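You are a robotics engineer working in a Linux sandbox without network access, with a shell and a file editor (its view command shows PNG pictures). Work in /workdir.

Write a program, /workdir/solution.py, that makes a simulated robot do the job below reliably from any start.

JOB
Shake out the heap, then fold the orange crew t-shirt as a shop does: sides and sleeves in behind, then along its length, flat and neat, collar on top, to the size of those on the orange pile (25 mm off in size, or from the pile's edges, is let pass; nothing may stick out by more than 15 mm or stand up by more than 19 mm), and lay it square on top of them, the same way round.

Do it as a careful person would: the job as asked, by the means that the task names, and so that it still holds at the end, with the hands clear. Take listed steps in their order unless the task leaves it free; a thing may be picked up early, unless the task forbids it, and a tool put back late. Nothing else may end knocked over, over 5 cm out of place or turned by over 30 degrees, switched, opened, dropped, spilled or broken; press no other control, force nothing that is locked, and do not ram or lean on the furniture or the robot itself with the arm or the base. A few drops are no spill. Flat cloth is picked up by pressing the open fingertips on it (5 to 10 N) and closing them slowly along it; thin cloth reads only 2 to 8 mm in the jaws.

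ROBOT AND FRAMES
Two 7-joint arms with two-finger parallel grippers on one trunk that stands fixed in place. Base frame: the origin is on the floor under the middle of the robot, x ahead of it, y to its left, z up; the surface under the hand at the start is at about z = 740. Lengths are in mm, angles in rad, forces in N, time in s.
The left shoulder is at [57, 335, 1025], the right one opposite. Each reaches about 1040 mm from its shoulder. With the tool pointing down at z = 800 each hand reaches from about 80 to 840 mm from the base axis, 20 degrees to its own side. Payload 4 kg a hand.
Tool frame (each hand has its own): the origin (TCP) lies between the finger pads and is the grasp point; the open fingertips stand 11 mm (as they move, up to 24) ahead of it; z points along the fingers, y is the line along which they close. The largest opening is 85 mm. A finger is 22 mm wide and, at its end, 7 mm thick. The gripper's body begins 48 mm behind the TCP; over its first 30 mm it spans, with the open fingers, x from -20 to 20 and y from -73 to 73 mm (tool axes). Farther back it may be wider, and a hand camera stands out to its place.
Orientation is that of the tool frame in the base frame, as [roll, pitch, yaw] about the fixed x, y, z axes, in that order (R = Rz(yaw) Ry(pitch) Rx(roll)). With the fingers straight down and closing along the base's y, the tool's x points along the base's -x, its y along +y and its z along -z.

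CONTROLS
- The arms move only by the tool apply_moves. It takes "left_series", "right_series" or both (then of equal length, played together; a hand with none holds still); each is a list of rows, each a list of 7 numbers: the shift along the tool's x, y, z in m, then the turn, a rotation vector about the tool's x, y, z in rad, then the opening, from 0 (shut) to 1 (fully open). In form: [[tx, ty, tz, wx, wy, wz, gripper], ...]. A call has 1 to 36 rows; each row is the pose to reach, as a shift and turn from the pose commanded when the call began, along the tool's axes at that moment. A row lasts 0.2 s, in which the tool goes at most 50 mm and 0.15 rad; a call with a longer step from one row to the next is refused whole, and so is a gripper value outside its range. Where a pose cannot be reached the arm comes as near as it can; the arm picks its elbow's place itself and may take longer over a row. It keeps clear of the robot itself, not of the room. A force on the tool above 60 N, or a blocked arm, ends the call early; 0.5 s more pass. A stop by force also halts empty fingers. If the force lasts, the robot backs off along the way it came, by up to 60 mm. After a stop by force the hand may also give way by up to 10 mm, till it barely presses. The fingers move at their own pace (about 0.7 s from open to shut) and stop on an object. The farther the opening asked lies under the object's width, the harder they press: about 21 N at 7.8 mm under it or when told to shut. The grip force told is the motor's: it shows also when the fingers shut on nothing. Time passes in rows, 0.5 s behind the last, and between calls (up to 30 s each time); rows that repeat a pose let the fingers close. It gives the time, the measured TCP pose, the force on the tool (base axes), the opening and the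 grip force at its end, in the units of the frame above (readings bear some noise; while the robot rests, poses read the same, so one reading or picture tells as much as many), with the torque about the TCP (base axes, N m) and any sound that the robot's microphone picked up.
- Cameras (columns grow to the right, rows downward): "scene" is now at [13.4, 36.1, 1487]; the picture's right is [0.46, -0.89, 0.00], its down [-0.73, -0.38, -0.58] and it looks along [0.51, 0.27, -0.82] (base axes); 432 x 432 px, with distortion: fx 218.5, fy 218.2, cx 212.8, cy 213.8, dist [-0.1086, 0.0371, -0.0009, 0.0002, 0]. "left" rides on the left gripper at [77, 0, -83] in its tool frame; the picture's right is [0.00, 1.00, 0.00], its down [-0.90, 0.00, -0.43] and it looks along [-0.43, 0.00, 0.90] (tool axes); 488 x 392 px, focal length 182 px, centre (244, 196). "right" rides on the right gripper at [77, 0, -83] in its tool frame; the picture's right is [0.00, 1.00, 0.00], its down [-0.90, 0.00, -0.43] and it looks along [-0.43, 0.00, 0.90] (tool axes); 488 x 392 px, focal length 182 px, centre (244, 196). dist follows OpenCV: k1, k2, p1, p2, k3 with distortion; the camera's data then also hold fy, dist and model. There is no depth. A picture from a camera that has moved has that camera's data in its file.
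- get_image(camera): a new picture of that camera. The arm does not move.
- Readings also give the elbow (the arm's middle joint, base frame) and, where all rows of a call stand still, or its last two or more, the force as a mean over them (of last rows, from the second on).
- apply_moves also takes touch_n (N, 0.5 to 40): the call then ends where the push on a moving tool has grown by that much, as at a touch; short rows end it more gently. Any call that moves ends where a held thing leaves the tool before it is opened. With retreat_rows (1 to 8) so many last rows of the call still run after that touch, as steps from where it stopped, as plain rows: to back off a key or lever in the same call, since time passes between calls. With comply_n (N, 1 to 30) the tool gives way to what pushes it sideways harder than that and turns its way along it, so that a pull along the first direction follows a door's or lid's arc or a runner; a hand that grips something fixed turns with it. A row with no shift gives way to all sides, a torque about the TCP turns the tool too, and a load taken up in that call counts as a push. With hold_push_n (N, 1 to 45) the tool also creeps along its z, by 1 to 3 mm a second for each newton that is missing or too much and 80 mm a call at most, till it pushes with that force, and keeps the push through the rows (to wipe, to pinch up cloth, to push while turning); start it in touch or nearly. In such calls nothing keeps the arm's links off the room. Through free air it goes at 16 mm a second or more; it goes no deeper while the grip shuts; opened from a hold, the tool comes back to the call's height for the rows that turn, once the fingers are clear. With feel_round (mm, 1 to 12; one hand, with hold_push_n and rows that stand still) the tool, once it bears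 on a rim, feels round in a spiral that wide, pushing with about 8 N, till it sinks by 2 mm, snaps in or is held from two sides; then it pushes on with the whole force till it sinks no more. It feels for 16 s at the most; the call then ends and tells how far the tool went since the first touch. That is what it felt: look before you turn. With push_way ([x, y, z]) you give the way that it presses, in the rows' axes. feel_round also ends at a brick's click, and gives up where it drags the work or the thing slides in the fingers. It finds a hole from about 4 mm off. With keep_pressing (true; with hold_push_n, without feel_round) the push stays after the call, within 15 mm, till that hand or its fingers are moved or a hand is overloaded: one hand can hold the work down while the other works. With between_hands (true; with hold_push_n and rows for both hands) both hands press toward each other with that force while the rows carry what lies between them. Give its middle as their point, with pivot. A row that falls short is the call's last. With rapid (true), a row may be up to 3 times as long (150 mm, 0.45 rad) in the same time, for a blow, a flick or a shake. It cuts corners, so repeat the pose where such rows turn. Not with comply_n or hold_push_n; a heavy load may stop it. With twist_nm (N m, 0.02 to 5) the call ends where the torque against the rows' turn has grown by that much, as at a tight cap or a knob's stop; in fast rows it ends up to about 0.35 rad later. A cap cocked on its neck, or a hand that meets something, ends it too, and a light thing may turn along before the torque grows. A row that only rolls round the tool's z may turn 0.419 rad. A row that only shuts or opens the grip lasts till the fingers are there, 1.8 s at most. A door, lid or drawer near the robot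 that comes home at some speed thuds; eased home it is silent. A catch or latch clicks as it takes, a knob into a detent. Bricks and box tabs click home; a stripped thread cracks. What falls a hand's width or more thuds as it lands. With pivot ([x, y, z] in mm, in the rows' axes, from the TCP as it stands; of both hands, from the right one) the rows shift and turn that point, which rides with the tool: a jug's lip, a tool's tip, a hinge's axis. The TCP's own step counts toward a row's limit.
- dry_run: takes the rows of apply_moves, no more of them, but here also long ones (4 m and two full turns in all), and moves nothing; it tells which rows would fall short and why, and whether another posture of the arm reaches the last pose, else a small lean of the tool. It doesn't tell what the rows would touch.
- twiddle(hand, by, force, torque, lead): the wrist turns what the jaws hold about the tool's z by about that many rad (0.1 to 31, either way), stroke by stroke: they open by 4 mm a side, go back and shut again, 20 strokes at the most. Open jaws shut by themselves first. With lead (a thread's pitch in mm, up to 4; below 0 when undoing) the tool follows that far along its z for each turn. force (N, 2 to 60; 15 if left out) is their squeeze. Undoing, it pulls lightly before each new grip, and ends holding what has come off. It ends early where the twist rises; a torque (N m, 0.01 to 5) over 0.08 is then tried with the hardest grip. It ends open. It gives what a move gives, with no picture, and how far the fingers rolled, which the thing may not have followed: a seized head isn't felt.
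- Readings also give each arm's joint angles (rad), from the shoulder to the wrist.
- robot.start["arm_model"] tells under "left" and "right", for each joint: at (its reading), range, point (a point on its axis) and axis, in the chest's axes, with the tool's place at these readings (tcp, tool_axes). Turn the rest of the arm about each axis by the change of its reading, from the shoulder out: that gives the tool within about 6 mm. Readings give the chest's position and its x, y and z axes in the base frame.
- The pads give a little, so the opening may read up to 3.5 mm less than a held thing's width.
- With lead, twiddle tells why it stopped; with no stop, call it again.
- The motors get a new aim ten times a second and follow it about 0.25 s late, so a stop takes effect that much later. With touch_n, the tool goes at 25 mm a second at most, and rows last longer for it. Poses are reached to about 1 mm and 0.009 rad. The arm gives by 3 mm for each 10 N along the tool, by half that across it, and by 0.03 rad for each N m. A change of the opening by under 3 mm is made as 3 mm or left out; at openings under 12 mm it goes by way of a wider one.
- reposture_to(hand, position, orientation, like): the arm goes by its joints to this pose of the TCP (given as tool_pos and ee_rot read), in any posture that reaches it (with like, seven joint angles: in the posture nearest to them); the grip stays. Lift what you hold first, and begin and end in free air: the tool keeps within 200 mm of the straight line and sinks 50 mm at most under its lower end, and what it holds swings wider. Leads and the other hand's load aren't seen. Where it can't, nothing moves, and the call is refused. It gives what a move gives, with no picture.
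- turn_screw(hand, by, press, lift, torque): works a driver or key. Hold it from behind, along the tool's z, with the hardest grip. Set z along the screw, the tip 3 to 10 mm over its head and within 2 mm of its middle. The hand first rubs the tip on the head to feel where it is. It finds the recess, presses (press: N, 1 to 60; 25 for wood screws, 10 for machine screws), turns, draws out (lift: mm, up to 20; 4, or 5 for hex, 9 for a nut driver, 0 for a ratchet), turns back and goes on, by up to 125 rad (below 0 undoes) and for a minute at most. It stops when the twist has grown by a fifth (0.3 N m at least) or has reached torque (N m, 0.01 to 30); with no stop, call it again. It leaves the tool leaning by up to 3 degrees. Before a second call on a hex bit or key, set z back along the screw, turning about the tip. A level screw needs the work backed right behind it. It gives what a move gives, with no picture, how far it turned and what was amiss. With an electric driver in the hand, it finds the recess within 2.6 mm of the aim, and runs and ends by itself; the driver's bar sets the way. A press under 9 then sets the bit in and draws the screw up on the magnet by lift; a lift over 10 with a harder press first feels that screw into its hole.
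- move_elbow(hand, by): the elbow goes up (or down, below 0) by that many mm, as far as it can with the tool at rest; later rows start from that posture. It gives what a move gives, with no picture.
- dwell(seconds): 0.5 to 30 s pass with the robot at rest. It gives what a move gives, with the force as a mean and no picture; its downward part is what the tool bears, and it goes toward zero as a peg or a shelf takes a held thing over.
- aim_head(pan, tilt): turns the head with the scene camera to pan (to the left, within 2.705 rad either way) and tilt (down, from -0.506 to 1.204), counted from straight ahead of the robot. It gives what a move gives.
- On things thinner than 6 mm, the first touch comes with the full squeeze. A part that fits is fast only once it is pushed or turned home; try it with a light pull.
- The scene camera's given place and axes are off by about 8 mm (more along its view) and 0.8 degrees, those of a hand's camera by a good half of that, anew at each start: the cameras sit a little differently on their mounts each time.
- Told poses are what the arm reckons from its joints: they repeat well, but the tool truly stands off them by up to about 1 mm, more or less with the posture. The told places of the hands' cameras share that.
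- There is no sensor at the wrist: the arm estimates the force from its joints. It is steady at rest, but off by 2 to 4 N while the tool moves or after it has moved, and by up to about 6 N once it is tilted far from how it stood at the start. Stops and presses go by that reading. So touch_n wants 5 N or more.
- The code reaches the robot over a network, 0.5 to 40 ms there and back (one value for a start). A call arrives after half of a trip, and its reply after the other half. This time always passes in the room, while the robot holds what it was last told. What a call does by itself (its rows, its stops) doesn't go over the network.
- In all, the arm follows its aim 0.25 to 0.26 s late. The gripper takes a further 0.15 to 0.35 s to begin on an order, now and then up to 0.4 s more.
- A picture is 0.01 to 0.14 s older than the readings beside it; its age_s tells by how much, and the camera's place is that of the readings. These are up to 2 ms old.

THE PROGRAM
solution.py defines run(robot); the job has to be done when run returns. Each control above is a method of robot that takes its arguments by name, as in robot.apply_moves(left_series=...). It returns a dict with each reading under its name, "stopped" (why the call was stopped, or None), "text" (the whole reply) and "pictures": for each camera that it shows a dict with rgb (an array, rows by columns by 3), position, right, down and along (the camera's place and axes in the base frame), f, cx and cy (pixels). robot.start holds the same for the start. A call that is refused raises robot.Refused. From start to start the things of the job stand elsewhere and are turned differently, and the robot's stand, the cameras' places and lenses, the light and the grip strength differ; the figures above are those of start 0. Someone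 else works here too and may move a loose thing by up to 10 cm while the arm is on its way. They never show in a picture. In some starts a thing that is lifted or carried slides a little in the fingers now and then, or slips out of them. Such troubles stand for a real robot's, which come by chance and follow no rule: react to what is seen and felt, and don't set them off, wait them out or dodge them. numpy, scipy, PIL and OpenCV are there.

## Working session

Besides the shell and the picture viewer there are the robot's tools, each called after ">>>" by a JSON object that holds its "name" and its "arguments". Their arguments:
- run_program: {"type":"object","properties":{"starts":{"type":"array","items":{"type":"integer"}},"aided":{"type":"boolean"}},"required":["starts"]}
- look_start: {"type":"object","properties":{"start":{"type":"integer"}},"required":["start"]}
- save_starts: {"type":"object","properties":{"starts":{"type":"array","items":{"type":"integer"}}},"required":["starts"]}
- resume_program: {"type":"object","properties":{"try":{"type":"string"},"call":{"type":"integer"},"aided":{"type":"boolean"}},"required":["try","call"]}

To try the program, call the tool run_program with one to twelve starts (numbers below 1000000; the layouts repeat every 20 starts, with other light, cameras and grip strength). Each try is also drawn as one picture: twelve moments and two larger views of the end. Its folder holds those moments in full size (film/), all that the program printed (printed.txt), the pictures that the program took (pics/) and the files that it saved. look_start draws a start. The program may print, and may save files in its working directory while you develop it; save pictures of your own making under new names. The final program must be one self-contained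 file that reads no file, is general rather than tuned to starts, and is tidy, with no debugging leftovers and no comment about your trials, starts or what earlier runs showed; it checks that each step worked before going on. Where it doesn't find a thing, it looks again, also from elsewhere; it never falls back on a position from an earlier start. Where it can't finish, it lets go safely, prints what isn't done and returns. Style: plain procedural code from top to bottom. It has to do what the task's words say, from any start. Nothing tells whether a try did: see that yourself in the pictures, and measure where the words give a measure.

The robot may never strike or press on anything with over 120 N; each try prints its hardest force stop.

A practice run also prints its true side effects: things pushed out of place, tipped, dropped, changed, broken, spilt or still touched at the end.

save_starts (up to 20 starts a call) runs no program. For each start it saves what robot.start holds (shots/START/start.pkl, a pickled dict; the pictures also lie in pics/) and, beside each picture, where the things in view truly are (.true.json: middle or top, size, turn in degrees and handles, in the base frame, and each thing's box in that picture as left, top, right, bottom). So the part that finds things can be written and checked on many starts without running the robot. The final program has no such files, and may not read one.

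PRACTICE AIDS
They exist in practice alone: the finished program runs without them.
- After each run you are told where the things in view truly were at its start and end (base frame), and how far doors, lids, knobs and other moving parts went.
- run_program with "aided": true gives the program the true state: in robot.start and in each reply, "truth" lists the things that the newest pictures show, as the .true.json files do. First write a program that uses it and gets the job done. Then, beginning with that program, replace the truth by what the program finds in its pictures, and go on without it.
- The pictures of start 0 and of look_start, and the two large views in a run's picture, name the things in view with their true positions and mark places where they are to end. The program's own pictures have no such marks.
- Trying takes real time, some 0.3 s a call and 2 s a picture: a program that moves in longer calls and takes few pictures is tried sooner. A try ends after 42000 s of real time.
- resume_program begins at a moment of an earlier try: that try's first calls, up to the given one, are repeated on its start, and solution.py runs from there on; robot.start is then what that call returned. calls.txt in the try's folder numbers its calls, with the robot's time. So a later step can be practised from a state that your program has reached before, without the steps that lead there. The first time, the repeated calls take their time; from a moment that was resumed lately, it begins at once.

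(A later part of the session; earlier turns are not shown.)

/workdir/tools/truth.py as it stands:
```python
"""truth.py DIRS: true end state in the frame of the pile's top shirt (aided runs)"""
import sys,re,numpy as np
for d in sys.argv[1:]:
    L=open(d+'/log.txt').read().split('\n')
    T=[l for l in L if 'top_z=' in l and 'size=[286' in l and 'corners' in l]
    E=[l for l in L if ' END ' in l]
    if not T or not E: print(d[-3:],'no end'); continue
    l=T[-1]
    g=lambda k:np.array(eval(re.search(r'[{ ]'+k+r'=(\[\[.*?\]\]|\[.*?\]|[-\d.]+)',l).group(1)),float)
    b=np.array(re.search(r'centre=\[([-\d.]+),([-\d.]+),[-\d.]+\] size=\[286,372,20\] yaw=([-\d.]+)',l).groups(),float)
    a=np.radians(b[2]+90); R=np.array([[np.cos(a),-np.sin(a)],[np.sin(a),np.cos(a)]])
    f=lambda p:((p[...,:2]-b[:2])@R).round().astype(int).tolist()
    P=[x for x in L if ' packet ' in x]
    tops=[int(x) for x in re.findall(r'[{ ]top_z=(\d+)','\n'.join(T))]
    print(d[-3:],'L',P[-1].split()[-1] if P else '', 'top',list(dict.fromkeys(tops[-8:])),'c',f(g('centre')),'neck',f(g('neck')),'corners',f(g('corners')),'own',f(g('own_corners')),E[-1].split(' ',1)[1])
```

```bash
cd /workdir && cat src/g_run.py src/z_dev.py; ls runs | tail -30; ls tools
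```

```text
# ---------------------------------------------------------------- the job

def check_time():
    if state["reply"]["clock"] > TIME_LIMIT:
        raise DeadEnd("the shirt would not lie flat in the time")


def find_pile(spot):
    """Look for the pile near a spot and then elsewhere, till it is seen from straight above."""
    elsewhere = [(480.0, -380.0), (760.0, -380.0), (620.0, -50.0)]
    for _ in range(7):
        found = patches(orange_at([picture_from_above(spot)], at_height(GRID, TABLE + 32)), GRID, 40000)
        if found:
            pile = rectangle_of(min(found, key=lambda patch: patch["middle"][1])["outline"])
            spot, last = pile["origin"], spot
            if distance(spot, last) < 25:
                state["pile"] = {**pile, "top": TABLE + 39}
                log("pile", state["pile"])  # DEV
                return
        elif elsewhere:
            spot = np.array(elsewhere.pop(0))
    raise DeadEnd("the orange pile is not to be seen")


def free_hands(keep_right=False):
    """Set down what the hands hold, and take them up open; the right hand may keep its hold."""
    hands = ["left"] if keep_right and holds("right") else HANDS
    aloft = [hand for hand in HANDS if holds(hand) and state[hand]["at"][2] > TABLE + 120]
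    try:
        if hands == HANDS and len(aloft) == 2:
            span = min(hands_apart(), 500)
            move(abreast(np.array([450.0, 330.0]), 1100, span, 0.0), abreast(np.array([700.0, 330.0]), TABLE + 110, span, 0.0))
        elif hands == HANDS and aloft:
            hand, other = aloft[0], OTHER[aloft[0]]
            move(shifted([other], 60 * UP), {other: in_air(other, at_height(DRAWING[hand][2], 1080)), hand: in_air(hand, [480, 280, 1300])},
                 {hand: in_air(hand, [620, 280, TABLE + 130])})
    except Setback as setback:
        print("Letting go where the hands are, as", setback)
    hands = [hand for hand in hands if holds(hand) or state[hand]["at"][2] < TABLE + 150]
    if hands:
        let_go(hands)


def begin(robot):
    state.update(robot=robot, reply=robot.start, tries=0, head={}, yaws={"left": 0.0, "right": 0.0})
    for hand in HANDS:
        state[hand] = {**measured(hand), "open": JAWS}
    unwound = {hand: azimuth(hand, state[hand]["at"]) - SIDE[hand] * robot.start[hand + "_joint angles"][6] / 2 for hand in HANDS}
    move({hand: {"at": state[hand]["at"] + 60 * UP, "axes": pointing(unwound[hand])} for hand in HANDS},
         {"left": camera_over("left", (560, 480), 1250), "right": camera_over("right", (590, -250), 1230, 0.0, 0.15)}, speed=650.0)
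    note(robot.aim_head(pan=0.3, tilt=0.6))
    find_pile(np.array([620.0, -250.0]))


def persist(step, frame):
    """Run a step that begins with a look; where it is set back, let go and run it once more."""
    try:
        return step(frame)
    except Setback as setback:
        print("Once more, as", setback)
        log("SETBACK", setback)  # DEV
        free_hands()
        return step(frame)


def fold_and_lay():
    """Shake the shirt out, fold it and lay it on the pile, beginning anew whenever it loses its shape."""
    for setbacks in range(12):
        try:
            if setbacks:
                check_time()
                free_hands(keep_right=setbacks % 3 > 0)
            frame = fold_right_side(open_flap(*shake_out()))
            frame = persist(fold_left_side, frame)
            frame = persist(fold_length, frame)
            return persist(lift_onto_pile, frame)
        except Setback as setback:
            print("Beginning anew, as", setback)
            log("SETBACK", setback)  # DEV
    raise DeadEnd("the shirt lost its shape again and again")


def clear_hands():
    try:
        free_hands()
        go_and_look({hand: {**in_air(hand, PARKED[hand]), "open": JAWS} for hand in HANDS})
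    except Setback as setback:
        print("The hands may not be clear:", setback)


def run(robot):
    missing = "the shirt is not folded and laid on the pile"
    try:
        begin(robot)
        fold_and_lay()
        missing = "the shirt on the pile is not flattened and checked"
        state["all"] = True  # DEV
        bump, beyond = pat_flat(), overhang()
        log("END", bump, beyond)  # DEV
        finale()  # DEV
    except (Setback, DeadEnd) as reason:
        print("Not done: %s, as %s." % (missing, reason))
        return clear_hands()
    print("The shirt lies folded on the pile, at most %.0f mm beyond its edges and %.0f mm uneven." % (max(beyond.max(), 0), bump))
    if beyond.max() > 25 or bump > 19:
        print("Not done: it does not lie as square and flat as asked.")


import os, re, time
START = int(re.findall(r"\d+", os.getcwd())[-1])
TIME_LIMIT = float(os.environ.get("TL", 95))
MOCK = "/local/" in os.getcwd()
K = int(os.environ.get("VAR", START)) % 12
VARIANT = dict(enough=(9, 9, 99), pat=(9, 4)[K // 2 % 2], pats=5, drag=65, inset=(20, 16)[K % 2], jaws=(74.0, 60.0)[K % 2])
T0 = time.time()
LOG = open("log.txt", "w", buffering=1)


def brief(x):
    if isinstance(x, dict):
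        return "{" + " ".join("%s=%s" % (k, brief(v)) for k, v in x.items()) + "}"
    if isinstance(x, (np.ndarray, list, tuple)):
        return "[" + ",".join(brief(v) for v in x) + "]"
    return ("%.0f" if abs(x) > 8 else "%.2f") % x if isinstance(x, (float, np.floating)) else str(x)


def log(*a):
    print("%.1f" % state["reply"]["clock"], *[brief(x) for x in a], file=LOG)


def trace(rows, r):
    import inspect
    who = [f.function for f in inspect.stack()[2:8] if f.function not in ("move", "play", "carry", "go_and_look", "<module>")][:2]
    log("  .", "<".join(who), len(next(iter(rows.values()))), *["| %s %s F%s w%.1f lag%.0f q%s" % (h[0], brief(r[h + "_tool_pos"]), np.round(r[h + "_wrist_force"]).astype(int).tolist(), r[h + "_gripper_width"], lag(h, rows[h][-1]), np.round(r[h + "_joint angles"], 1).tolist()) for h in rows], r["stopped"] or "", "t%d" % (time.time() - T0))
    state.setdefault("tape", []).append({h: [(p["at"].tolist(), p["axes"].tolist(), p["open"]) for p in v] for h, v in rows.items()})
    if "/local/" in os.getcwd():
        import json
        json.dump(state["tape"], open("tape.json", "w"))


def trace_truth(camera, r):
    if camera == "scene":
        import json
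        state.setdefault("arms", []).append({k: np.asarray(v).tolist() for k, v in state["reply"].items() if k.endswith(("_elbow", "_tool_pos", "_ee_rot"))})
        json.dump(state["arms"], open("arms.json", "w"))
    t = r.get("truth") or []
    t = t["things"] if isinstance(t, dict) else t
    log("  pic", camera, *[{k: v for k, v in th.items() if k not in ("name", "box")} for th in t if th["name"].startswith("orange") or state.get("all")])


def log_fit(fit, shirt):
    log("FIT", dict(score=fit["score"], origin=fit["origin"], angle=wrapped(fit["angle"]), ink=fit["ink"], face=fit.get("face"), area=shirt["area"] / 1000, neck=share_met(fit, (-85, 85), (600, 700)),
                    sh=[share_met(fit, (s * 85, s * 200), (600, 700)) for s in (-1, 1)], sl=[share_met(fit, (s * 200, s * 400), (380, 700)) for s in (-1, 1)],
                    side=[share_met(fit, (s * 235, s * 260), (30, 370)) for s in (-1, 1)], hem=[share_met(fit, (s * 150, s * 250), (0, 100)) for s in (-1, 1)]))


def peek(tag, both=False):
    log(tag)
    snap("scene")


def profile(tag):
    log(tag)
    state["all"] = tag == "end"
    snap("scene")


def finale():
    pile = state["pile"]
    go_and_look({"right": camera_over("right", np.minimum(pile["origin"], [600, 0]) + [-60, -300], 1080, 1.0, 0.75)})
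    snap("right")


def from_flat(robot):
    begin(robot)
    fit = {"origin": np.array([930.0, 250.0]), "angle": np.pi / 2 + 0.07, "score": 0, "ink": 0}
    shirt = look()
    fit = settle(fit, *resample(shirt["outline"], 4))
    spots = {"left": placed(fit, [-222, 20]), "right": placed(fit, [-330, 520])}
    pinch(spots, {"left": table_axes("left", spots["left"]), "right": table_axes("right", spots["right"], -0.68)}, placed(fit, [0, 300]), 40.0)
    frame = fold_right_side({**anchored(fit, shirt, [1, 0.55], 262), "held corner": [-212, 20]})
    lift_onto_pile(fold_length(fold_left_side(frame)))
    log("END", pat_flat(), overhang())
016_start190
016_start191
016_start195
016_start196
016_start197
016_start198
017_start200
017_start201
017_start202
017_start203
017_start204
017_start205
017_start206
017_start207
017_start208
017_start209
017_start210
017_start211
018_start212
018_start213
018_start214
018_start215
018_start216
018_start217
018_start218
018_start219
018_start222
018_start225
018_start226
018_start227
clr.py
corner.py
corners.py
crop.py
ed.py
endv.py
ff.py
fitv.py
flap.py
flaps.py
flapv.py
grip.py
hang.py
hmap.py
lenfold.py
looks.py
overlay.py
sheet.py
sides.py
stage.py
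t1.py
t2.py
t3.py
t4.py
t5.py
tops.py
truebox.py
truth.py
vz.py
zoom.py
```

```bash
cd /workdir && cat tools/overlay.py tools/hang.py; grep -E " (packet|strip|drag|END|pile) " runs/018_start21[2-5]/log.txt | cut -c1-260
```

```text
"""overlay.py NAME DIRS : packet on the table (mirrored, about the grips) beside the end state on the pile"""
import sys,glob,re,os; sys.path[:0]=['/workdir/tools']
import numpy as np, cv2, vz
from stage import pics
cols=[]
for d in sys.argv[2:]:
    L=open(d+'/log.txt').read().split('\n')
    i=[k for k,l in enumerate(L) if ' packet ' in l]
    if not i: continue
    i=i[-1]
    p=[l for l in L[i:] if ' pinch ' in l][0]
    l,r=[np.array(eval(x),float) for x in re.search(r'left=\[(.*?)\] right=\[(.*?)\]',p).groups()]
    a=float(re.search(r'angle=(\S+)',[x for x in L if ' FIT ' in x][-1]).group(1))-np.pi/2
    P=pics(d)
    f0=[f for f,w,_ in P if 'picture_from_above<lift' in w][-1]
    f1=[f for f,w,_ in P if re.search("overhang|bumps_on",w) and f.endswith("right.png")]
    if not f1: continue
    f1=f1[-1]
    ox,oy,b=map(float,re.findall(r'pile \{origin=\[([-\d.]+),([-\d.]+)\] angle=([-\d.]+)','\n'.join(L))[-1])
    U,V=np.meshgrid(np.arange(230,-230,-1.4),np.arange(200,-200,-1.4),indexing='ij')
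    def view(f,o,a,z,flip):
        u=(-U-160) if flip else U
        X=o[0]+np.cos(a)*u-np.sin(a)*V; Y=o[1]+np.sin(a)*u+np.cos(a)*V
        pic=vz.load(f); uv=np.nan_to_num(vz.project(pic,np.stack([X,Y,np.full_like(X,z)],-1)),nan=-9).astype(np.float32)
        im=cv2.remap(pic['rgb'],uv[...,0],uv[...,1],cv2.INTER_CUBIC)
        cv2.rectangle(im,(int((200-137)/1.4),int((230-176)/1.4)),(int((200+137)/1.4),int((230+176)/1.4)),(0,255,255),1)
        im[::5,im.shape[1]//2]=(0,0,255)
        return im
    A=view(f0,(l+r)/2,a,756,True); B=view(f1,(ox,oy),b,803,False)
    cv2.putText(A,d[-3:],(5,14),0,.5,(255,255,255))
    cols.append(np.vstack([A,B]))
n=int(os.environ.get('N',6))
while len(cols)%n and len(cols)>n: cols.append(cols[0]*0)
vz.save(np.vstack([np.hstack(cols[i:i+n]) for i in range(0,len(cols),n)]),sys.argv[1])
"""hang.py NAME DIRS: the hanging packet in the plane of the hands; skew and length against the true end state"""
import sys,re,glob,json,os,cv2,numpy as np
ds=[os.path.abspath(d) for d in sys.argv[2:]]; os.chdir('/tmp/w1'); sys.path[:0]=['/workdir','/workdir/tools']
import solution as S, fitv
from stage import pics
from scipy.spatial.transform import Rotation as R
ims=[]
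for d in ds:
    P=pics(d); sc=[(f,w,l) for f,w,l in P if 'scene' in f]; arms=json.load(open(d+'/arms.json')); L=open(d+'/log.txt').read()
    if ' END ' not in L: continue
    v=list(map(float,re.findall(r' pile \{origin=\[(.*?),(.*?)\] angle=(\S+) size=\[(.*?),(.*?)\]',L)[-1])); S.state['pile']={'origin':np.array(v[:2]),'angle':v[2],'size':np.array(v[3:]),'top':779}
    ch=np.array(eval(re.search(r' head (\[.*?\])',L)[1]),float); out=d[-3:]; row=[]
    for k,(f,w,l) in enumerate(sc):
        if not re.match('lift_onto_pile|hang_straight',w): continue
        p=fitv.load(f,'scene'); p['position']=p['position']+8*ch[:3]
        for a in ('right','down','along'): p[a]=S.rotation(0.012*ch[3:])@p[a]
        tips=[np.array(arms[k][h+'_tool_pos'])+S.tips_ahead(5)*R.from_euler('xyz',arms[k][h+'_ee_rot']).as_matrix()[:,2] for h in S.HANDS]
        mid=(tips[0]+tips[1])/2; ac=S.unit((tips[0]-tips[1])[:2])
        try: o=S.hanging_in(p,mid,ac)['outline']
        except Exception as e: print(e); continue
        lv=mid[2]-np.arange(60,281,20.); e=[S.edges_across(o,s,lv) for s in (-1,1)]; m=(e[0]+e[1])/2
        fit=np.polyfit(mid[2]-lv,m,1); t=''
        if 'neck=' in l:
            nk=np.array(eval(re.search(r'neck=(\[.*?\])',l)[1]),float)-mid; t='neck %d depth %d down %d'%(nk[:2]@ac,nk[:2]@[ac[1],-ac[0]],-nk[2])
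        out+=' | view %.2f mid@0 %3d @300 %3d w %d len %d %s'%(S.angle_of(mid[:2]-p['position'][:2])-S.angle_of(ac)+np.pi/2,fit[1],np.polyval(fit,300),(e[1]-e[0])[-4:].mean(),mid[2]-o[:,1].min(),t)
        G=np.stack(np.meshgrid(np.arange(200,-200,-1.6),np.arange(40,-440,-1.6)),-1); pts=mid+G[...,:1]*S.at_height(ac,0)+G[...,1:]*S.UP
        im=cv2.remap(np.ascontiguousarray(p['rgb'][...,::-1]),*S.pixels(p,pts),cv2.INTER_CUBIC); im[::4,125]=(255,0,0); cv2.putText(im,d[-3:],(3,14),0,.5,(255,255,255)); row.append(im)
    print(out); ims.append(np.vstack(row[:1]+row[-1:]))
N=int(os.environ.get('N',5)); ims+=[0*ims[0]]*(-len(ims)%N)
cv2.imwrite('/workdir/view/%s.png'%sys.argv[1],np.vstack([np.hstack(ims[k:k+N]) for k in range(0,len(ims),N)]))
runs/018_start212/log.txt:7.3 pile {origin=[742,-196] angle=-0.18 size=[353,273] top=779}
runs/018_start212/log.txt:93.7 strip [[-107,-114,-123,-128,-146,-159,-146],[102,107,114,113,110,115,113]] -3.77 683
runs/018_start212/log.txt:111.1 pile {origin=[742,-196] angle=-0.18 size=[353,273] top=779}
runs/018_start212/log.txt:113.7 strip [[-113,-122,-127,-134,-139,-142,-130],[124,125,128,132,136,139,136]] 324 675
runs/018_start212/log.txt:113.7 packet [-113,124] {left=329 right=332} 344
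runs/018_start212/log.txt:120.9 drag 19
runs/018_start212/log.txt:172.6 END 10 [5.90,-1.14,15,27]
runs/018_start213/log.txt:8.8 pile {origin=[673,-318] angle=0.11 size=[347,270] top=779}
runs/018_start213/log.txt:97.5 strip [[-103,-117,-119,-121,-125,-126,-129],[115,121,132,133,134,138,133]] 3.17 672
runs/018_start213/log.txt:113.0 pile {origin=[673,-318] angle=0.11 size=[347,270] top=779}
runs/018_start213/log.txt:115.9 strip [[-122,-125,-128,-128,-130,-136,-136],[126,122,125,129,126,125,122]] 322 661
runs/018_start213/log.txt:115.9 packet [-121,126] {left=329 right=322} 335
runs/018_start213/log.txt:123.2 drag 59
runs/018_start213/log.txt:175.2 END 11 [4.26,-1.51,29,27]
runs/018_start214/log.txt:6.8 pile {origin=[563,-193] angle=-0.17 size=[349,269] top=779}
runs/018_start214/log.txt:95.3 strip [[-81,-92,-101,-106,-109,-116,-123],[125,133,141,148,148,153,154]] -17 681
runs/018_start214/log.txt:109.4 pile {origin=[563,-193] angle=-0.17 size=[349,270] top=779}
runs/018_start214/log.txt:112.0 strip [[-128,-129,-133,-135,-139,-142,-143],[117,116,121,123,127,128,131]] 336 678
runs/018_start214/log.txt:112.0 packet [-122,124] {left=337 right=341} 339
runs/018_start214/log.txt:119.2 drag 65
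runs/018_start214/log.txt:154.5 END 8 [13,19,0.74,4.74]
runs/018_start215/log.txt:8.4 pile {origin=[529,-198] angle=-0.03 size=[351,273] top=779}
runs/018_start215/log.txt:95.1 strip [[-109,-126,-138,-145,-155,-154,-144],[91,101,107,107,108,111,114]] -18 684
runs/018_start215/log.txt:127.4 pile {origin=[529,-198] angle=-0.03 size=[351,273] top=779}
runs/018_start215/log.txt:129.5 strip [[-124,-125,-128,-127,-122,-117,-109],[119,122,126,131,140,145,147]] 335 689
runs/018_start215/log.txt:129.5 packet [-127,117] {left=339 right=346} 346
runs/018_start215/log.txt:137.2 drag 65
runs/018_start215/log.txt:183.1 END 10 [15,-1.78,28,25]
```

```bash
cd /workdir && N=5 python3 tools/overlay.py ov runs/018_start21[2-8] runs/018_start22[567] 2>&1 | tail -20; python3 tools/truth.py runs/018_start???; python3 tools/corners.py runs/018_start???
```

```text
212 L 344 top [828, 820, 819] c [-8, 9] neck [171, 26] corners [[-161, -115], [165, -107], [138, 168], [-157, 119]] own [[156, 82], [79, -74], [59, -35], [89, -4]] END 10 [5.90,-1.14,15,27]
213 L 335 top [824, 819, 817] c [-8, 13] neck [178, 49] corners [[-165, 126], [-160, -128], [185, -95], [148, 171]] own [[117, 76], [91, -37], [71, 44], [61, 20]] END 11 [4.26,-1.51,29,27]
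214 L 339 top [824, 815] c [-20, -1] neck [153, -38] corners [[-180, -120], [146, -154], [139, 120], [-177, 114]] own [[133, 116], [126, -71], [67, 41], [34, -33]] END 8 [13,19,0.74,4.74]
215 L 346 top [820, 816, 815] c [-12, 14] neck [183, 45] corners [[-188, 119], [-167, -117], [175, -109], [160, 163]] own [[115, 57], [92, -77], [99, 16], [58, -22]] END 10 [15,-1.78,28,25]
216 L 345 top [820, 818, 840] c [-10, 1] neck [185, 4] corners [[-169, -108], [149, -150], [159, 140], [-133, 131]] own [[114, 53], [47, -74], [88, -21], [69, -11]] END 35 [5.92,13,25,11]
217 L 340 top [824, 816, 813] c [-13, 5] neck [163, 15] corners [[-155, 128], [-163, -118], [163, -121], [150, 133]] own [[157, 72], [130, -32], [81, 19], [12, -50]] END 7.46 [7.45,-0.97,11,6.29]
218 L 338 top [823, 817, 816] c [-15, 1] neck [191, 6] corners [[-176, 113], [-172, -111], [174, -128], [168, 135]] own [[-19, -23], [66, -60], [94, 14], [73, -56]] END 12 [10,-2.20,28,4.40]
219 no end
222 no end
225 L 325 top [826, 815] c [7, 4] neck [195, 13] corners [[-170, -114], [198, -133], [176, 153], [-157, 111]] own [[145, 74], [86, -56], [108, 42], [126, -48]] END 7.99 [0.02,-1.61,21,12]
226 L 340 top [825, 817, 816] c [-28, 8] neck [158, 7] corners [[-176, -120], [148, -109], [121, 156], [-192, 115]] own [[126, 101], [111, -50], [13, 39], [41, -8]] END 37 [21,-1.69,4.24,24]
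227 L 325 top [826, 820, 860] c [-25, -8] neck [80, -64] corners [[-151, 124], [-163, -113], [149, -99], [153, 111]] own [[165, 25], [146, -52], [21, -35], [46, -38]] END 48 [-2.84,-0.78,-5.99,-0.19]
018 212 (637,13|640,-9) (631,11|637,12) (133,3|120,-9) (96,7|82,-5) (0,39|46,-14) H(-29,50|-71,-75) H(28,42|62,-91) E(16,53|92,-99)
018 213 (616,-25|618,-3) (618,1|616,17) (138,13|130,14) (127,18|120,18) (84,-8|90,28) H(-36,-18|-32,-111) H(62,4|67,-80) E(60,24|86,-85)
018 214 (649,38|637,30) (645,31|635,29) (128,41|106,34) (23,62|42,29) H(-52,135|-34,-32) H(38,126|44,-36) E(19,155|27,-31)
018 215 (627,-38|648,-43) (630,-11|635,-20) (101,-21|109,-37) (84,-22|93,-39) (41,-30|67,-50) H(-59,7|-82,-122) H(35,12|35,-94) E(68,9|90,-124)
018 216 (618,-24|641,-33) (621,-6|639,-6) (131,-3|151,-4) (99,2|123,5) (57,-27|118,6) H(-75,38|-108,-102) H(21,28|26,-79) E(73,48|135,-77)
018 217 (638,-33|625,-5) (636,0|613,2) (116,-15|108,-3) (22,-24|48,-2) H(-62,55|-52,-37) H(39,44|40,-48) E(5,58|32,-46)
018 218 (540,-50|622,-66) (537,-43|620,-35) (295,-18|128,-39) (279,-37|111,-47) (272,-32|76,-49) H(-98,-18|-98,-51) E(45,-23|68,-63) E(209,-29|123,-67)
018 225 (619,-38|634,-27) (626,6|634,-4) (116,-5|127,-6) (88,0|99,-3) (53,-10|87,0) (-33,52|-37,-64) E(55,49|54,-58) E(49,62|108,-67)
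018 226 (638,14|649,-22) (636,3|649,2) (132,19|114,0) (92,21|74,3) (21,23|68,3) H(-57,79|-80,-58) H(29,64|57,-55) E(35,91|50,-54)
018 227 (629,-22|641,-25) (629,1|640,3) (109,0|105,-12) (77,4|73,-7) (64,4|61,-7) (-2,1|35,-17) H(-30,6|-50,-68) H(29,1|63,-59) E(17,7|34,-68) H(-83,89|-65,12)
```

View /workdir/view/ov.png

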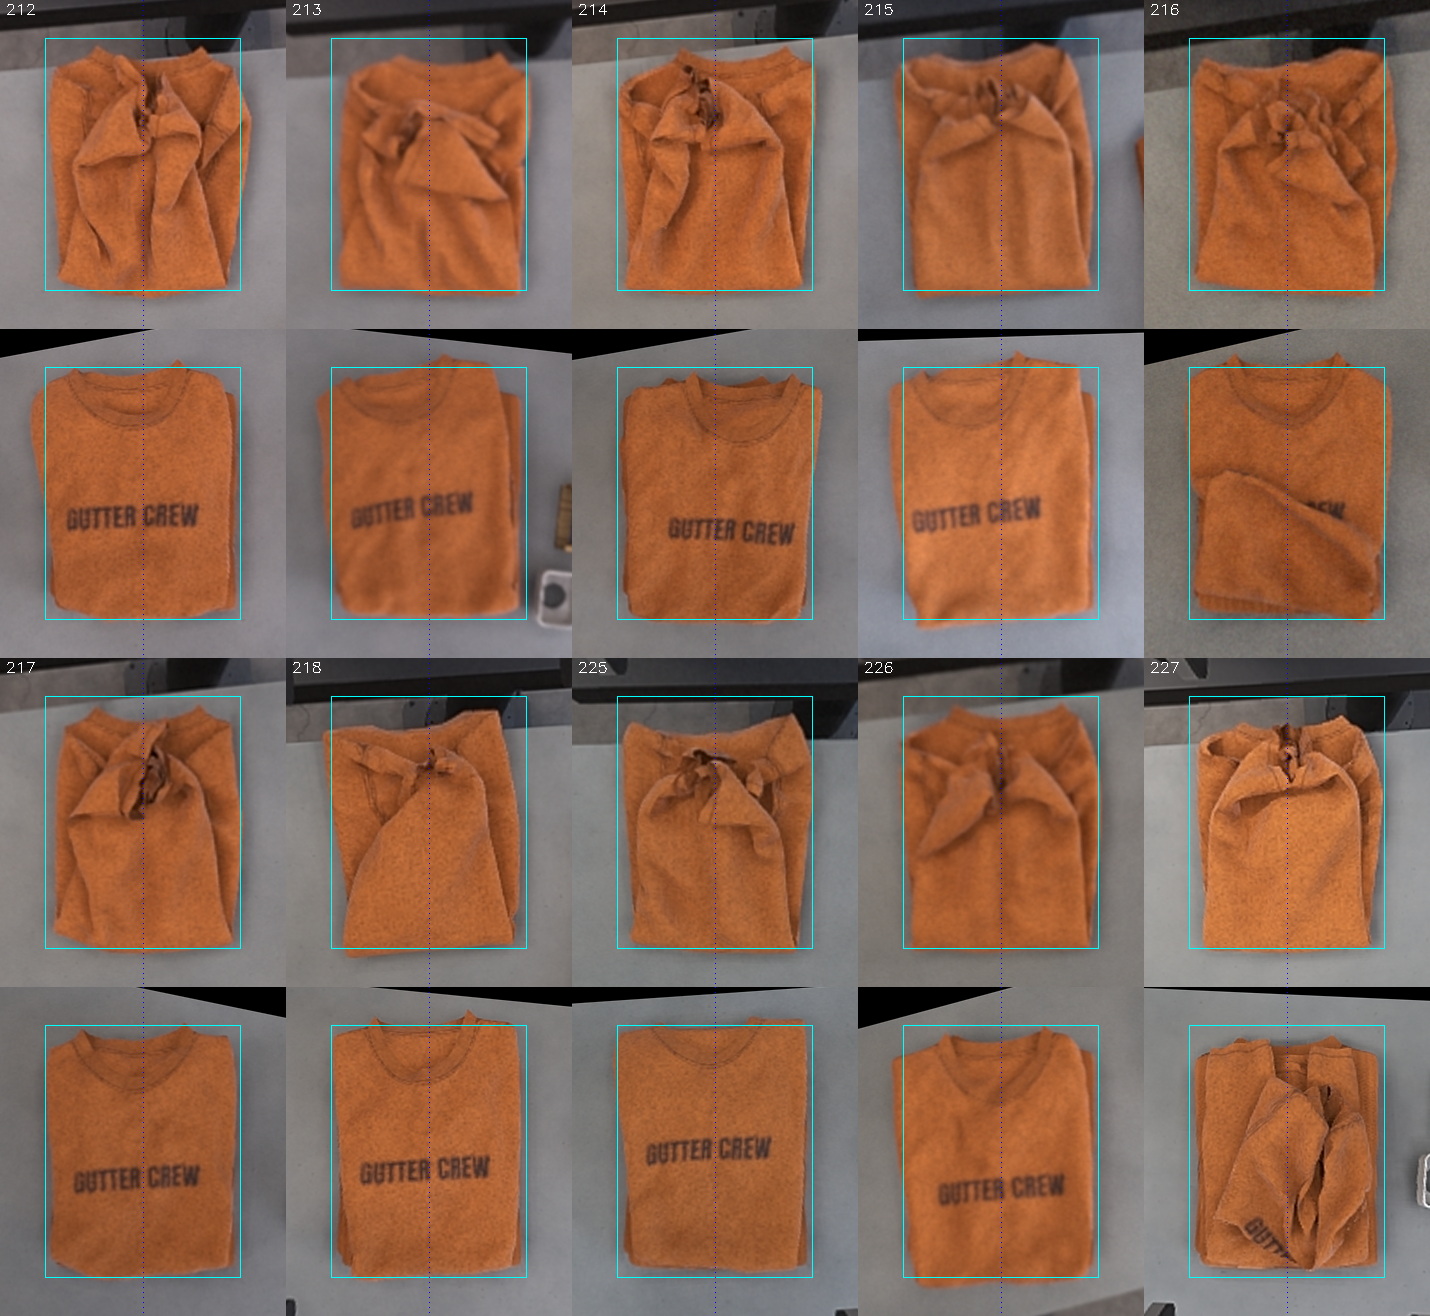

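```bash
cd /workdir && for s in 212 213 214 226; do echo == $s; grep -E "lift_onto_pile|press_and_shut<pinch| drag " runs/018_start$s/log.txt | tail -14 | cut -c1-330; done
```

```text
== 212
98.1   . press_and_shut<pinch 9 | l [882,239,763] F[1, -1, 0] w73.3 lag3 q[0.2, 1.3, 0.3, 0.5, -0.2, 0.9, -0.2] | r [421,-341,1201] F[0, 0, 0] w84.8 lag2 q[-0.3, 0.1, -0.3, 1.2, 0.1, 1.8, -0.0]  t5141
99.6   . press_and_shut<pinch 2 | l [880,239,768] F[-2, -2, 0] w43.2 lag4 q[0.2, 1.3, 0.3, 0.6, -0.2, 0.9, -0.2]  t5212
101.7   . press_and_shut<pinch 4 | l [879,240,792] F[-1, -2, 0] w5.1 lag3 q[0.2, 1.3, 0.3, 0.5, -0.2, 1.0, -0.2]  t5314
113.7   . picture_from_above<lift_onto_pile 5 | l [480,659,1150] F[2, -4, -2] w85.1 lag1 q[-0.5, 0.4, 0.4, 1.1, -0.2, 1.4, 0.1] | r [323,149,1136] F[-1, 1, 1] w84.8 lag2 q[1.0, 0.6, -0.4, 0.8, 0.4, 1.7, -1.2]  t5818
117.1   . press_and_shut<pinch 10 | l [552,280,767] F[1, -2, 4] w64.0 lag4 q[-0.6, 1.0, -0.5, 1.6, -0.2, 0.9, 1.8] | r [564,131,766] F[2, 2, 6] w64.8 lag4 q[0.0, 1.6, -1.6, 1.1, 1.2, 1.1, 0.5]  t5851
119.4   . press_and_shut<pinch 2 | l [552,284,772] F[0, -3, 7] w6.4 lag7 q[-0.6, 1.0, -0.5, 1.5, -0.2, 0.9, 1.8] | r [566,128,772] F[2, 3, 9] w7.7 lag6 q[0.0, 1.6, -1.6, 1.1, 1.2, 1.1, 0.5]  t6036
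120.9   . press_and_shut<pinch 4 | l [552,284,793] F[1, -3, -3] w6.1 lag3 q[-0.6, 1.0, -0.5, 1.6, -0.2, 0.9, 1.8] | r [565,127,791] F[2, 1, 2] w7.2 lag4 q[0.0, 1.6, -1.6, 1.1, 1.2, 1.1, 0.5]  t6137
120.9 drag 19
124.2   . lift_onto_pile<persist 10 | l [384,272,1171] F[-1, -3, -3] w6.1 lag2 q[-1.1, 0.1, -0.8, 1.6, -0.6, 1.6, 1.8] | r [398,114,1166] F[1, 0, 3] w7.2 lag2 q[-0.0, 0.9, -1.9, 1.3, 1.0, 1.4, 0.1]  t6334
127.3   . lift_onto_pile<persist 9 | l [720,18,1160] F[1, -1, -3] w6.1 lag2 q[-0.3, 0.6, -0.8, 1.4, -0.3, 0.3, 1.9] | r [709,-140,1156] F[-2, -1, 1] w6.7 lag3 q[-0.6, 1.1, -1.9, 1.6, 1.6, 1.0, 0.6]  t6503
130.6   . lift_onto_pile<persist 8 | l [942,-154,1152] F[3, 0, -4] w4.8 lag3 q[0.3, 1.4, -1.3, 0.3, 0.1, 0.3, 2.6] | r [916,-308,1150] F[-3, -2, 1] w6.7 lag3 q[-0.7, 1.5, -1.8, 1.2, 2.0, 0.3, 1.1]  t6681
135.2   . lift_onto_pile<persist 14 | l [601,-93,819] F[0, -5, -1] w4.8 lag3 q[0.0, 1.1, -0.8, 1.8, -0.2, -0.2, 1.9] | r [578,-248,818] F[0, -1, 2] w6.7 lag4 q[-1.0, 1.7, -1.6, 2.2, 2.2, 0.9, 0.2]  t6980
137.8   . let_go<lift_onto_pile 4 | l [553,-83,919] F[2, 0, -4] w29.6 lag3 q[-0.0, 0.8, -0.8, 1.9, -0.3, -0.1, 1.9] | r [531,-239,917] F[-2, -1, 2] w29.6 lag3 q[-1.0, 1.5, -1.8, 2.3, 1.9, 1.0, 0.1]  t7071
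140.9   . lift_onto_pile<persist 7 | l [450,249,1102] F[0, -4, -2] w29.6 lag2 q[0.8, 0.2, 0.7, 1.5, -0.2, 1.5, 0.2]  t7079
== 213
100.9   . press_and_shut<pinch 9 | l [859,281,766] F[0, 0, 4] w60.4 lag3 q[0.1, 1.3, 0.2, 0.6, -0.2, 1.0, -0.1] | r [419,-339,1199] F[0, 1, 0] w85.2 lag1 q[-0.0, 0.1, -0.0, 1.2, 0.0, 1.8, 0.0]  t5054
101.8   . press_and_shut<pinch 2 | l [857,279,770] F[1, -2, 6] w31.2 lag4 q[0.1, 1.3, 0.2, 0.6, -0.2, 1.0, -0.1]  t5090
103.8   . press_and_shut<pinch 4 | l [855,281,790] F[1, 0, -1] w6.4 lag4 q[0.1, 1.2, 0.2, 0.6, -0.2, 1.0, -0.1]  t5185
115.9   . picture_from_above<lift_onto_pile 6 | l [479,661,1150] F[1, -2, 0] w85.2 lag2 q[-0.5, 0.4, 0.3, 1.1, -0.1, 1.4, 0.1] | r [304,151,1138] F[-1, 1, -1] w85.2 lag2 q[1.1, 0.5, -0.2, 0.9, 0.3, 1.7, -1.2]  t5723
119.3   . press_and_shut<pinch 10 | l [533,330,766] F[0, 1, 9] w65.2 lag3 q[-0.7, 1.1, -0.6, 1.6, -0.1, 0.9, 1.7] | r [554,182,766] F[0, -1, 4] w64.0 lag2 q[0.1, 1.6, -1.5, 1.1, 1.2, 1.0, 0.5]  t5774
121.8   . press_and_shut<pinch 2 | l [532,332,771] F[-1, 0, 14] w10.8 lag4 q[-0.7, 1.1, -0.6, 1.6, -0.1, 0.9, 1.7] | r [555,180,771] F[-1, 1, 5] w8.8 lag5 q[0.1, 1.6, -1.5, 1.1, 1.2, 1.0, 0.5]  t5997
123.2   . press_and_shut<pinch 4 | l [533,333,791] F[1, 1, 0] w9.6 lag4 q[-0.7, 1.0, -0.6, 1.6, -0.1, 0.9, 1.7] | r [555,179,792] F[0, 1, -1] w8.0 lag1 q[0.1, 1.6, -1.5, 1.1, 1.1, 1.1, 0.5]  t6126
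123.2 drag 59
126.6   . lift_onto_pile<persist 10 | l [374,321,1154] F[2, 1, 0] w9.6 lag3 q[-1.4, 0.2, -1.1, 1.6, -0.5, 1.6, 1.8] | r [389,165,1163] F[0, -1, 0] w7.6 lag1 q[0.1, 0.9, -1.8, 1.2, 0.9, 1.3, 0.1]  t6329
129.7   . lift_onto_pile<persist 9 | l [682,0.00,1141] F[0, -2, 1] w8.8 lag3 q[0.0, 0.4, -0.5, 1.6, 0.1, 0.1, 1.3] | r [696,-154,1152] F[1, -1, 0] w7.6 lag2 q[-0.7, 1.3, -2.0, 1.5, 1.4, 0.9, 0.9]  t6508
133.0   . lift_onto_pile<persist 8 | l [886,-214,1132] F[-3, 0, -2] w8.4 lag5 q[0.7, 1.1, 0.4, 0.7, -0.2, -0.2, 1.3] | r [902,-369,1143] F[0, -1, 2] w7.2 lag2 q[-0.6, 1.7, -2.4, 0.8, 1.3, 0.9, 2.3]  t6713
136.6   . lift_onto_pile<persist 15 | l [513,-254,813] F[2, 0, 2] w8.4 lag5 q[1.1, 1.0, 0.1, 1.7, -0.5, -0.4, 1.1] | r [523,-409,816] F[-2, 1, 3] w7.2 lag3 q[-1.4, 1.9, -1.8, 1.9, 1.4, 1.0, 1.5]  t6955
139.2   . let_go<lift_onto_pile 4 | l [466,-259,912] F[0, 0, -1] w30.4 lag5 q[1.3, 0.7, 0.3, 1.7, -0.7, -0.2, 1.3] | r [476,-416,915] F[-1, 0, 2] w30.4 lag2 q[-1.5, 1.7, -2.0, 2.0, 1.2, 1.1, 1.4]  t7050
142.0   . lift_onto_pile<persist 6 | l [449,251,1098] F[1, -1, -1] w30.4 lag2 q[1.1, 0.4, 1.4, 1.5, -0.4, 1.6, 0.5]  t7056
== 214
84.2   . press_and_shut<pinch 4 | l [882,478,792] F[0, 1, 1] w4.1 lag2 q[-0.1, 1.2, 0.2, 0.9, -0.4, 0.5, 0.2] | r [373,529,791] F[0, 3, -2] w2.7 lag3 q[1.2, 1.3, -0.2, 0.8, 0.6, 0.2, -0.4]  t4917
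99.2   . press_and_shut<pinch 9 | l [909,288,764] F[0, 2, 2] w74.5 lag3 q[0.1, 1.3, 0.3, 0.5, -0.3, 0.9, -0.1] | r [419,-339,1199] F[1, 0, 2] w85.3 lag2 q[-0.1, 0.1, -0.1, 1.2, 0.0, 1.8, 0.0]  t5393
100.6   . press_and_shut<pinch 2 | l [906,287,771] F[-1, 1, 4] w26.7 lag6 q[0.2, 1.3, 0.3, 0.5, -0.3, 0.9, -0.1]  t5457
101.9   . press_and_shut<pinch 4 | l [904,288,790] F[1, 0, 0] w5.9 lag2 q[0.2, 1.3, 0.3, 0.5, -0.3, 0.9, -0.1]  t5533
112.0   . picture_from_above<lift_onto_pile 4 | l [481,659,1150] F[0, 0, 2] w84.8 lag2 q[-0.4, 0.4, 0.4, 1.1, -0.2, 1.4, 0.1] | r [342,150,1137] F[-1, 1, 0] w85.3 lag1 q[0.9, 0.6, -0.4, 0.8, 0.4, 1.7, -1.2]  t6005
115.6   . press_and_shut<pinch 10 | l [568,310,766] F[1, 1, 6] w64.8 lag4 q[-0.6, 1.1, -0.5, 1.5, -0.2, 0.9, 1.8] | r [577,167,766] F[-1, 3, 0] w64.5 lag3 q[0.1, 1.6, -1.6, 0.9, 1.1, 1.1, 0.6]  t6041
117.7   . press_and_shut<pinch 2 | l [568,313,772] F[0, 0, 11] w8.1 lag6 q[-0.6, 1.1, -0.5, 1.5, -0.2, 0.9, 1.8] | r [578,166,771] F[-2, 1, 5] w8.1 lag7 q[0.1, 1.6, -1.6, 0.9, 1.1, 1.1, 0.6]  t6201
119.2   . press_and_shut<pinch 4 | l [567,314,792] F[1, 1, 1] w6.5 lag2 q[-0.6, 1.0, -0.5, 1.5, -0.2, 0.9, 1.7] | r [577,164,791] F[0, 1, -4] w7.6 lag2 q[0.1, 1.6, -1.6, 0.9, 1.1, 1.2, 0.6]  t6309
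119.2 drag 65
122.5   . lift_onto_pile<persist 10 | l [400,296,1165] F[0, 0, 1] w6.5 lag2 q[-1.1, 0.1, -0.8, 1.6, -0.5, 1.6, 1.8] | r [415,145,1163] F[0, 1, -4] w7.6 lag2 q[0.1, 0.9, -1.8, 1.2, 0.9, 1.4, 0.2]  t6498
126.9   . lift_onto_pile<persist 15 | l [811,-158,1158] F[1, 0, 2] w5.9 lag3 q[0.2, 0.9, -0.6, 0.8, 0.1, 0.5, 1.6] | r [782,-308,1150] F[-2, 1, -2] w7.3 lag2 q[-0.8, 1.3, -2.0, 1.4, 1.6, 0.9, 0.9]  t6748
130.4   . lift_onto_pile<persist 14 | l [438,-93,823] F[2, 1, 4] w5.9 lag4 q[0.1, 0.9, -0.7, 1.8, -0.1, 0.4, 1.3] | r [410,-243,821] F[2, 2, 0] w7.6 lag2 q[-1.1, 1.6, -1.7, 2.2, 1.4, 1.0, 0.2]  t6987
133.1   . let_go<lift_onto_pile 4 | l [391,-85,922] F[1, 2, 2] w30.0 lag4 q[0.1, 0.6, -0.8, 1.8, -0.2, 0.5, 1.2] | r [363,-235,921] F[0, 3, -4] w30.5 lag2 q[-1.1, 1.3, -2.0, 2.3, 1.1, 1.1, 0.1]  t7105
134.9   . lift_onto_pile<persist 6 | l [452,249,1101] F[0, 0, 2] w30.0 lag2 q[0.0, 0.2, -0.2, 1.4, 0.0, 1.5, -0.0]  t7110
== 226
101.2   . press_and_shut<pinch 9 | l [912,278,763] F[-1, -1, 0] w73.3 lag2 q[0.2, 1.3, 0.3, 0.6, -0.2, 0.8, -0.2] | r [419,-340,1199] F[0, 0, 3] w85.1 lag2 q[-0.2, 0.1, -0.2, 1.2, 0.0, 1.8, -0.0]  t5221
102.3   . press_and_shut<pinch 2 | l [909,277,768] F[-1, -1, 3] w40.7 lag3 q[0.2, 1.3, 0.3, 0.6, -0.2, 0.8, -0.2]  t5266
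103.6   . press_and_shut<pinch 4 | l [908,278,790] F[-1, -1, -1] w4.4 lag1 q[0.2, 1.3, 0.3, 0.6, -0.2, 0.8, -0.2]  t5337
115.8   . picture_from_above<lift_onto_pile 4 | l [480,659,1150] F[0, 0, -1] w85.1 lag1 q[-0.4, 0.4, 0.4, 1.1, -0.2, 1.4, 0.1] | r [352,150,1135] F[-2, 0, 2] w85.1 lag2 q[0.9, 0.6, -0.5, 0.8, 0.5, 1.8, -1.2]  t5891
119.4   . press_and_shut<pinch 10 | l [565,322,766] F[-1, 0, 4] w64.9 lag2 q[-0.6, 1.1, -0.5, 1.5, -0.2, 0.9, 1.8] | r [582,173,765] F[-1, 2, 3] w64.5 lag3 q[0.2, 1.6, -1.6, 0.9, 1.2, 1.2, 0.7]  t5926
121.4   . press_and_shut<pinch 2 | l [564,323,772] F[-4, -1, 10] w9.2 lag6 q[-0.6, 1.0, -0.5, 1.5, -0.2, 0.9, 1.8] | r [582,170,769] F[1, 0, 7] w8.8 lag3 q[0.2, 1.6, -1.6, 0.9, 1.2, 1.2, 0.7]  t6081
123.5   . press_and_shut<pinch 4 | l [564,326,792] F[-2, 0, -1] w7.9 lag1 q[-0.6, 1.0, -0.5, 1.5, -0.2, 1.0, 1.8] | r [582,169,791] F[0, 0, 1] w7.9 lag2 q[0.1, 1.6, -1.6, 0.9, 1.1, 1.2, 0.6]  t6237
123.5 drag 65
126.1   . lift_onto_pile<persist 10 | l [398,305,1166] F[-1, 1, -2] w7.9 lag1 q[-1.1, 0.1, -0.8, 1.6, -0.5, 1.6, 1.8] | r [418,150,1162] F[1, 0, -1] w7.7 lag1 q[0.1, 1.0, -1.9, 1.1, 1.0, 1.4, 0.2]  t6394
129.5   . lift_onto_pile<persist 14 | l [756,-167,1159] F[-2, 0, 0] w7.7 lag1 q[0.2, 0.9, -0.7, 0.7, 0.1, 0.7, 1.6] | r [715,-319,1155] F[-1, 0, 0] w7.7 lag1 q[-0.9, 1.2, -2.1, 1.6, 1.5, 1.1, 0.7]  t6585
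133.1   . lift_onto_pile<persist 14 | l [387,-68,822] F[1, -1, 0] w7.7 lag1 q[0.1, 0.9, -0.8, 1.9, -0.1, 0.3, 1.4] | r [349,-220,821] F[2, -2, 5] w7.7 lag2 q[-1.1, 1.5, -1.7, 2.5, 1.6, 1.0, -0.2]  t6831
135.4   . let_go<lift_onto_pile 4 | l [341,-55,825] F[0, 0, -2] w29.9 lag96 q[0.0, 0.8, -0.8, 2.1, -0.1, 0.2, 1.3] | r [338,-218,820] F[-1, -1, 0] w30.4 lag107 q[-1.1, 1.5, -1.7, 2.5, 1.6, 1.0, -0.3]  t6970
137.9   . let_go<lift_onto_pile 4 | l [340,-56,921] F[0, 1, -1] w29.7 lag1 q[-0.0, 0.6, -0.9, 2.0, -0.2, 0.5, 1.3] | r [302,-207,921] F[0, 0, 0] w30.4 lag1 q[-1.3, 0.9, -1.8, 2.5, 0.9, 0.6, 0.1]  t7033
140.0   . lift_onto_pile<persist 6 | l [451,249,1101] F[0, 0, -1] w29.7 lag1 q[0.2, 0.2, 0.0, 1.4, -0.0, 1.5, 0.0]  t7039
```

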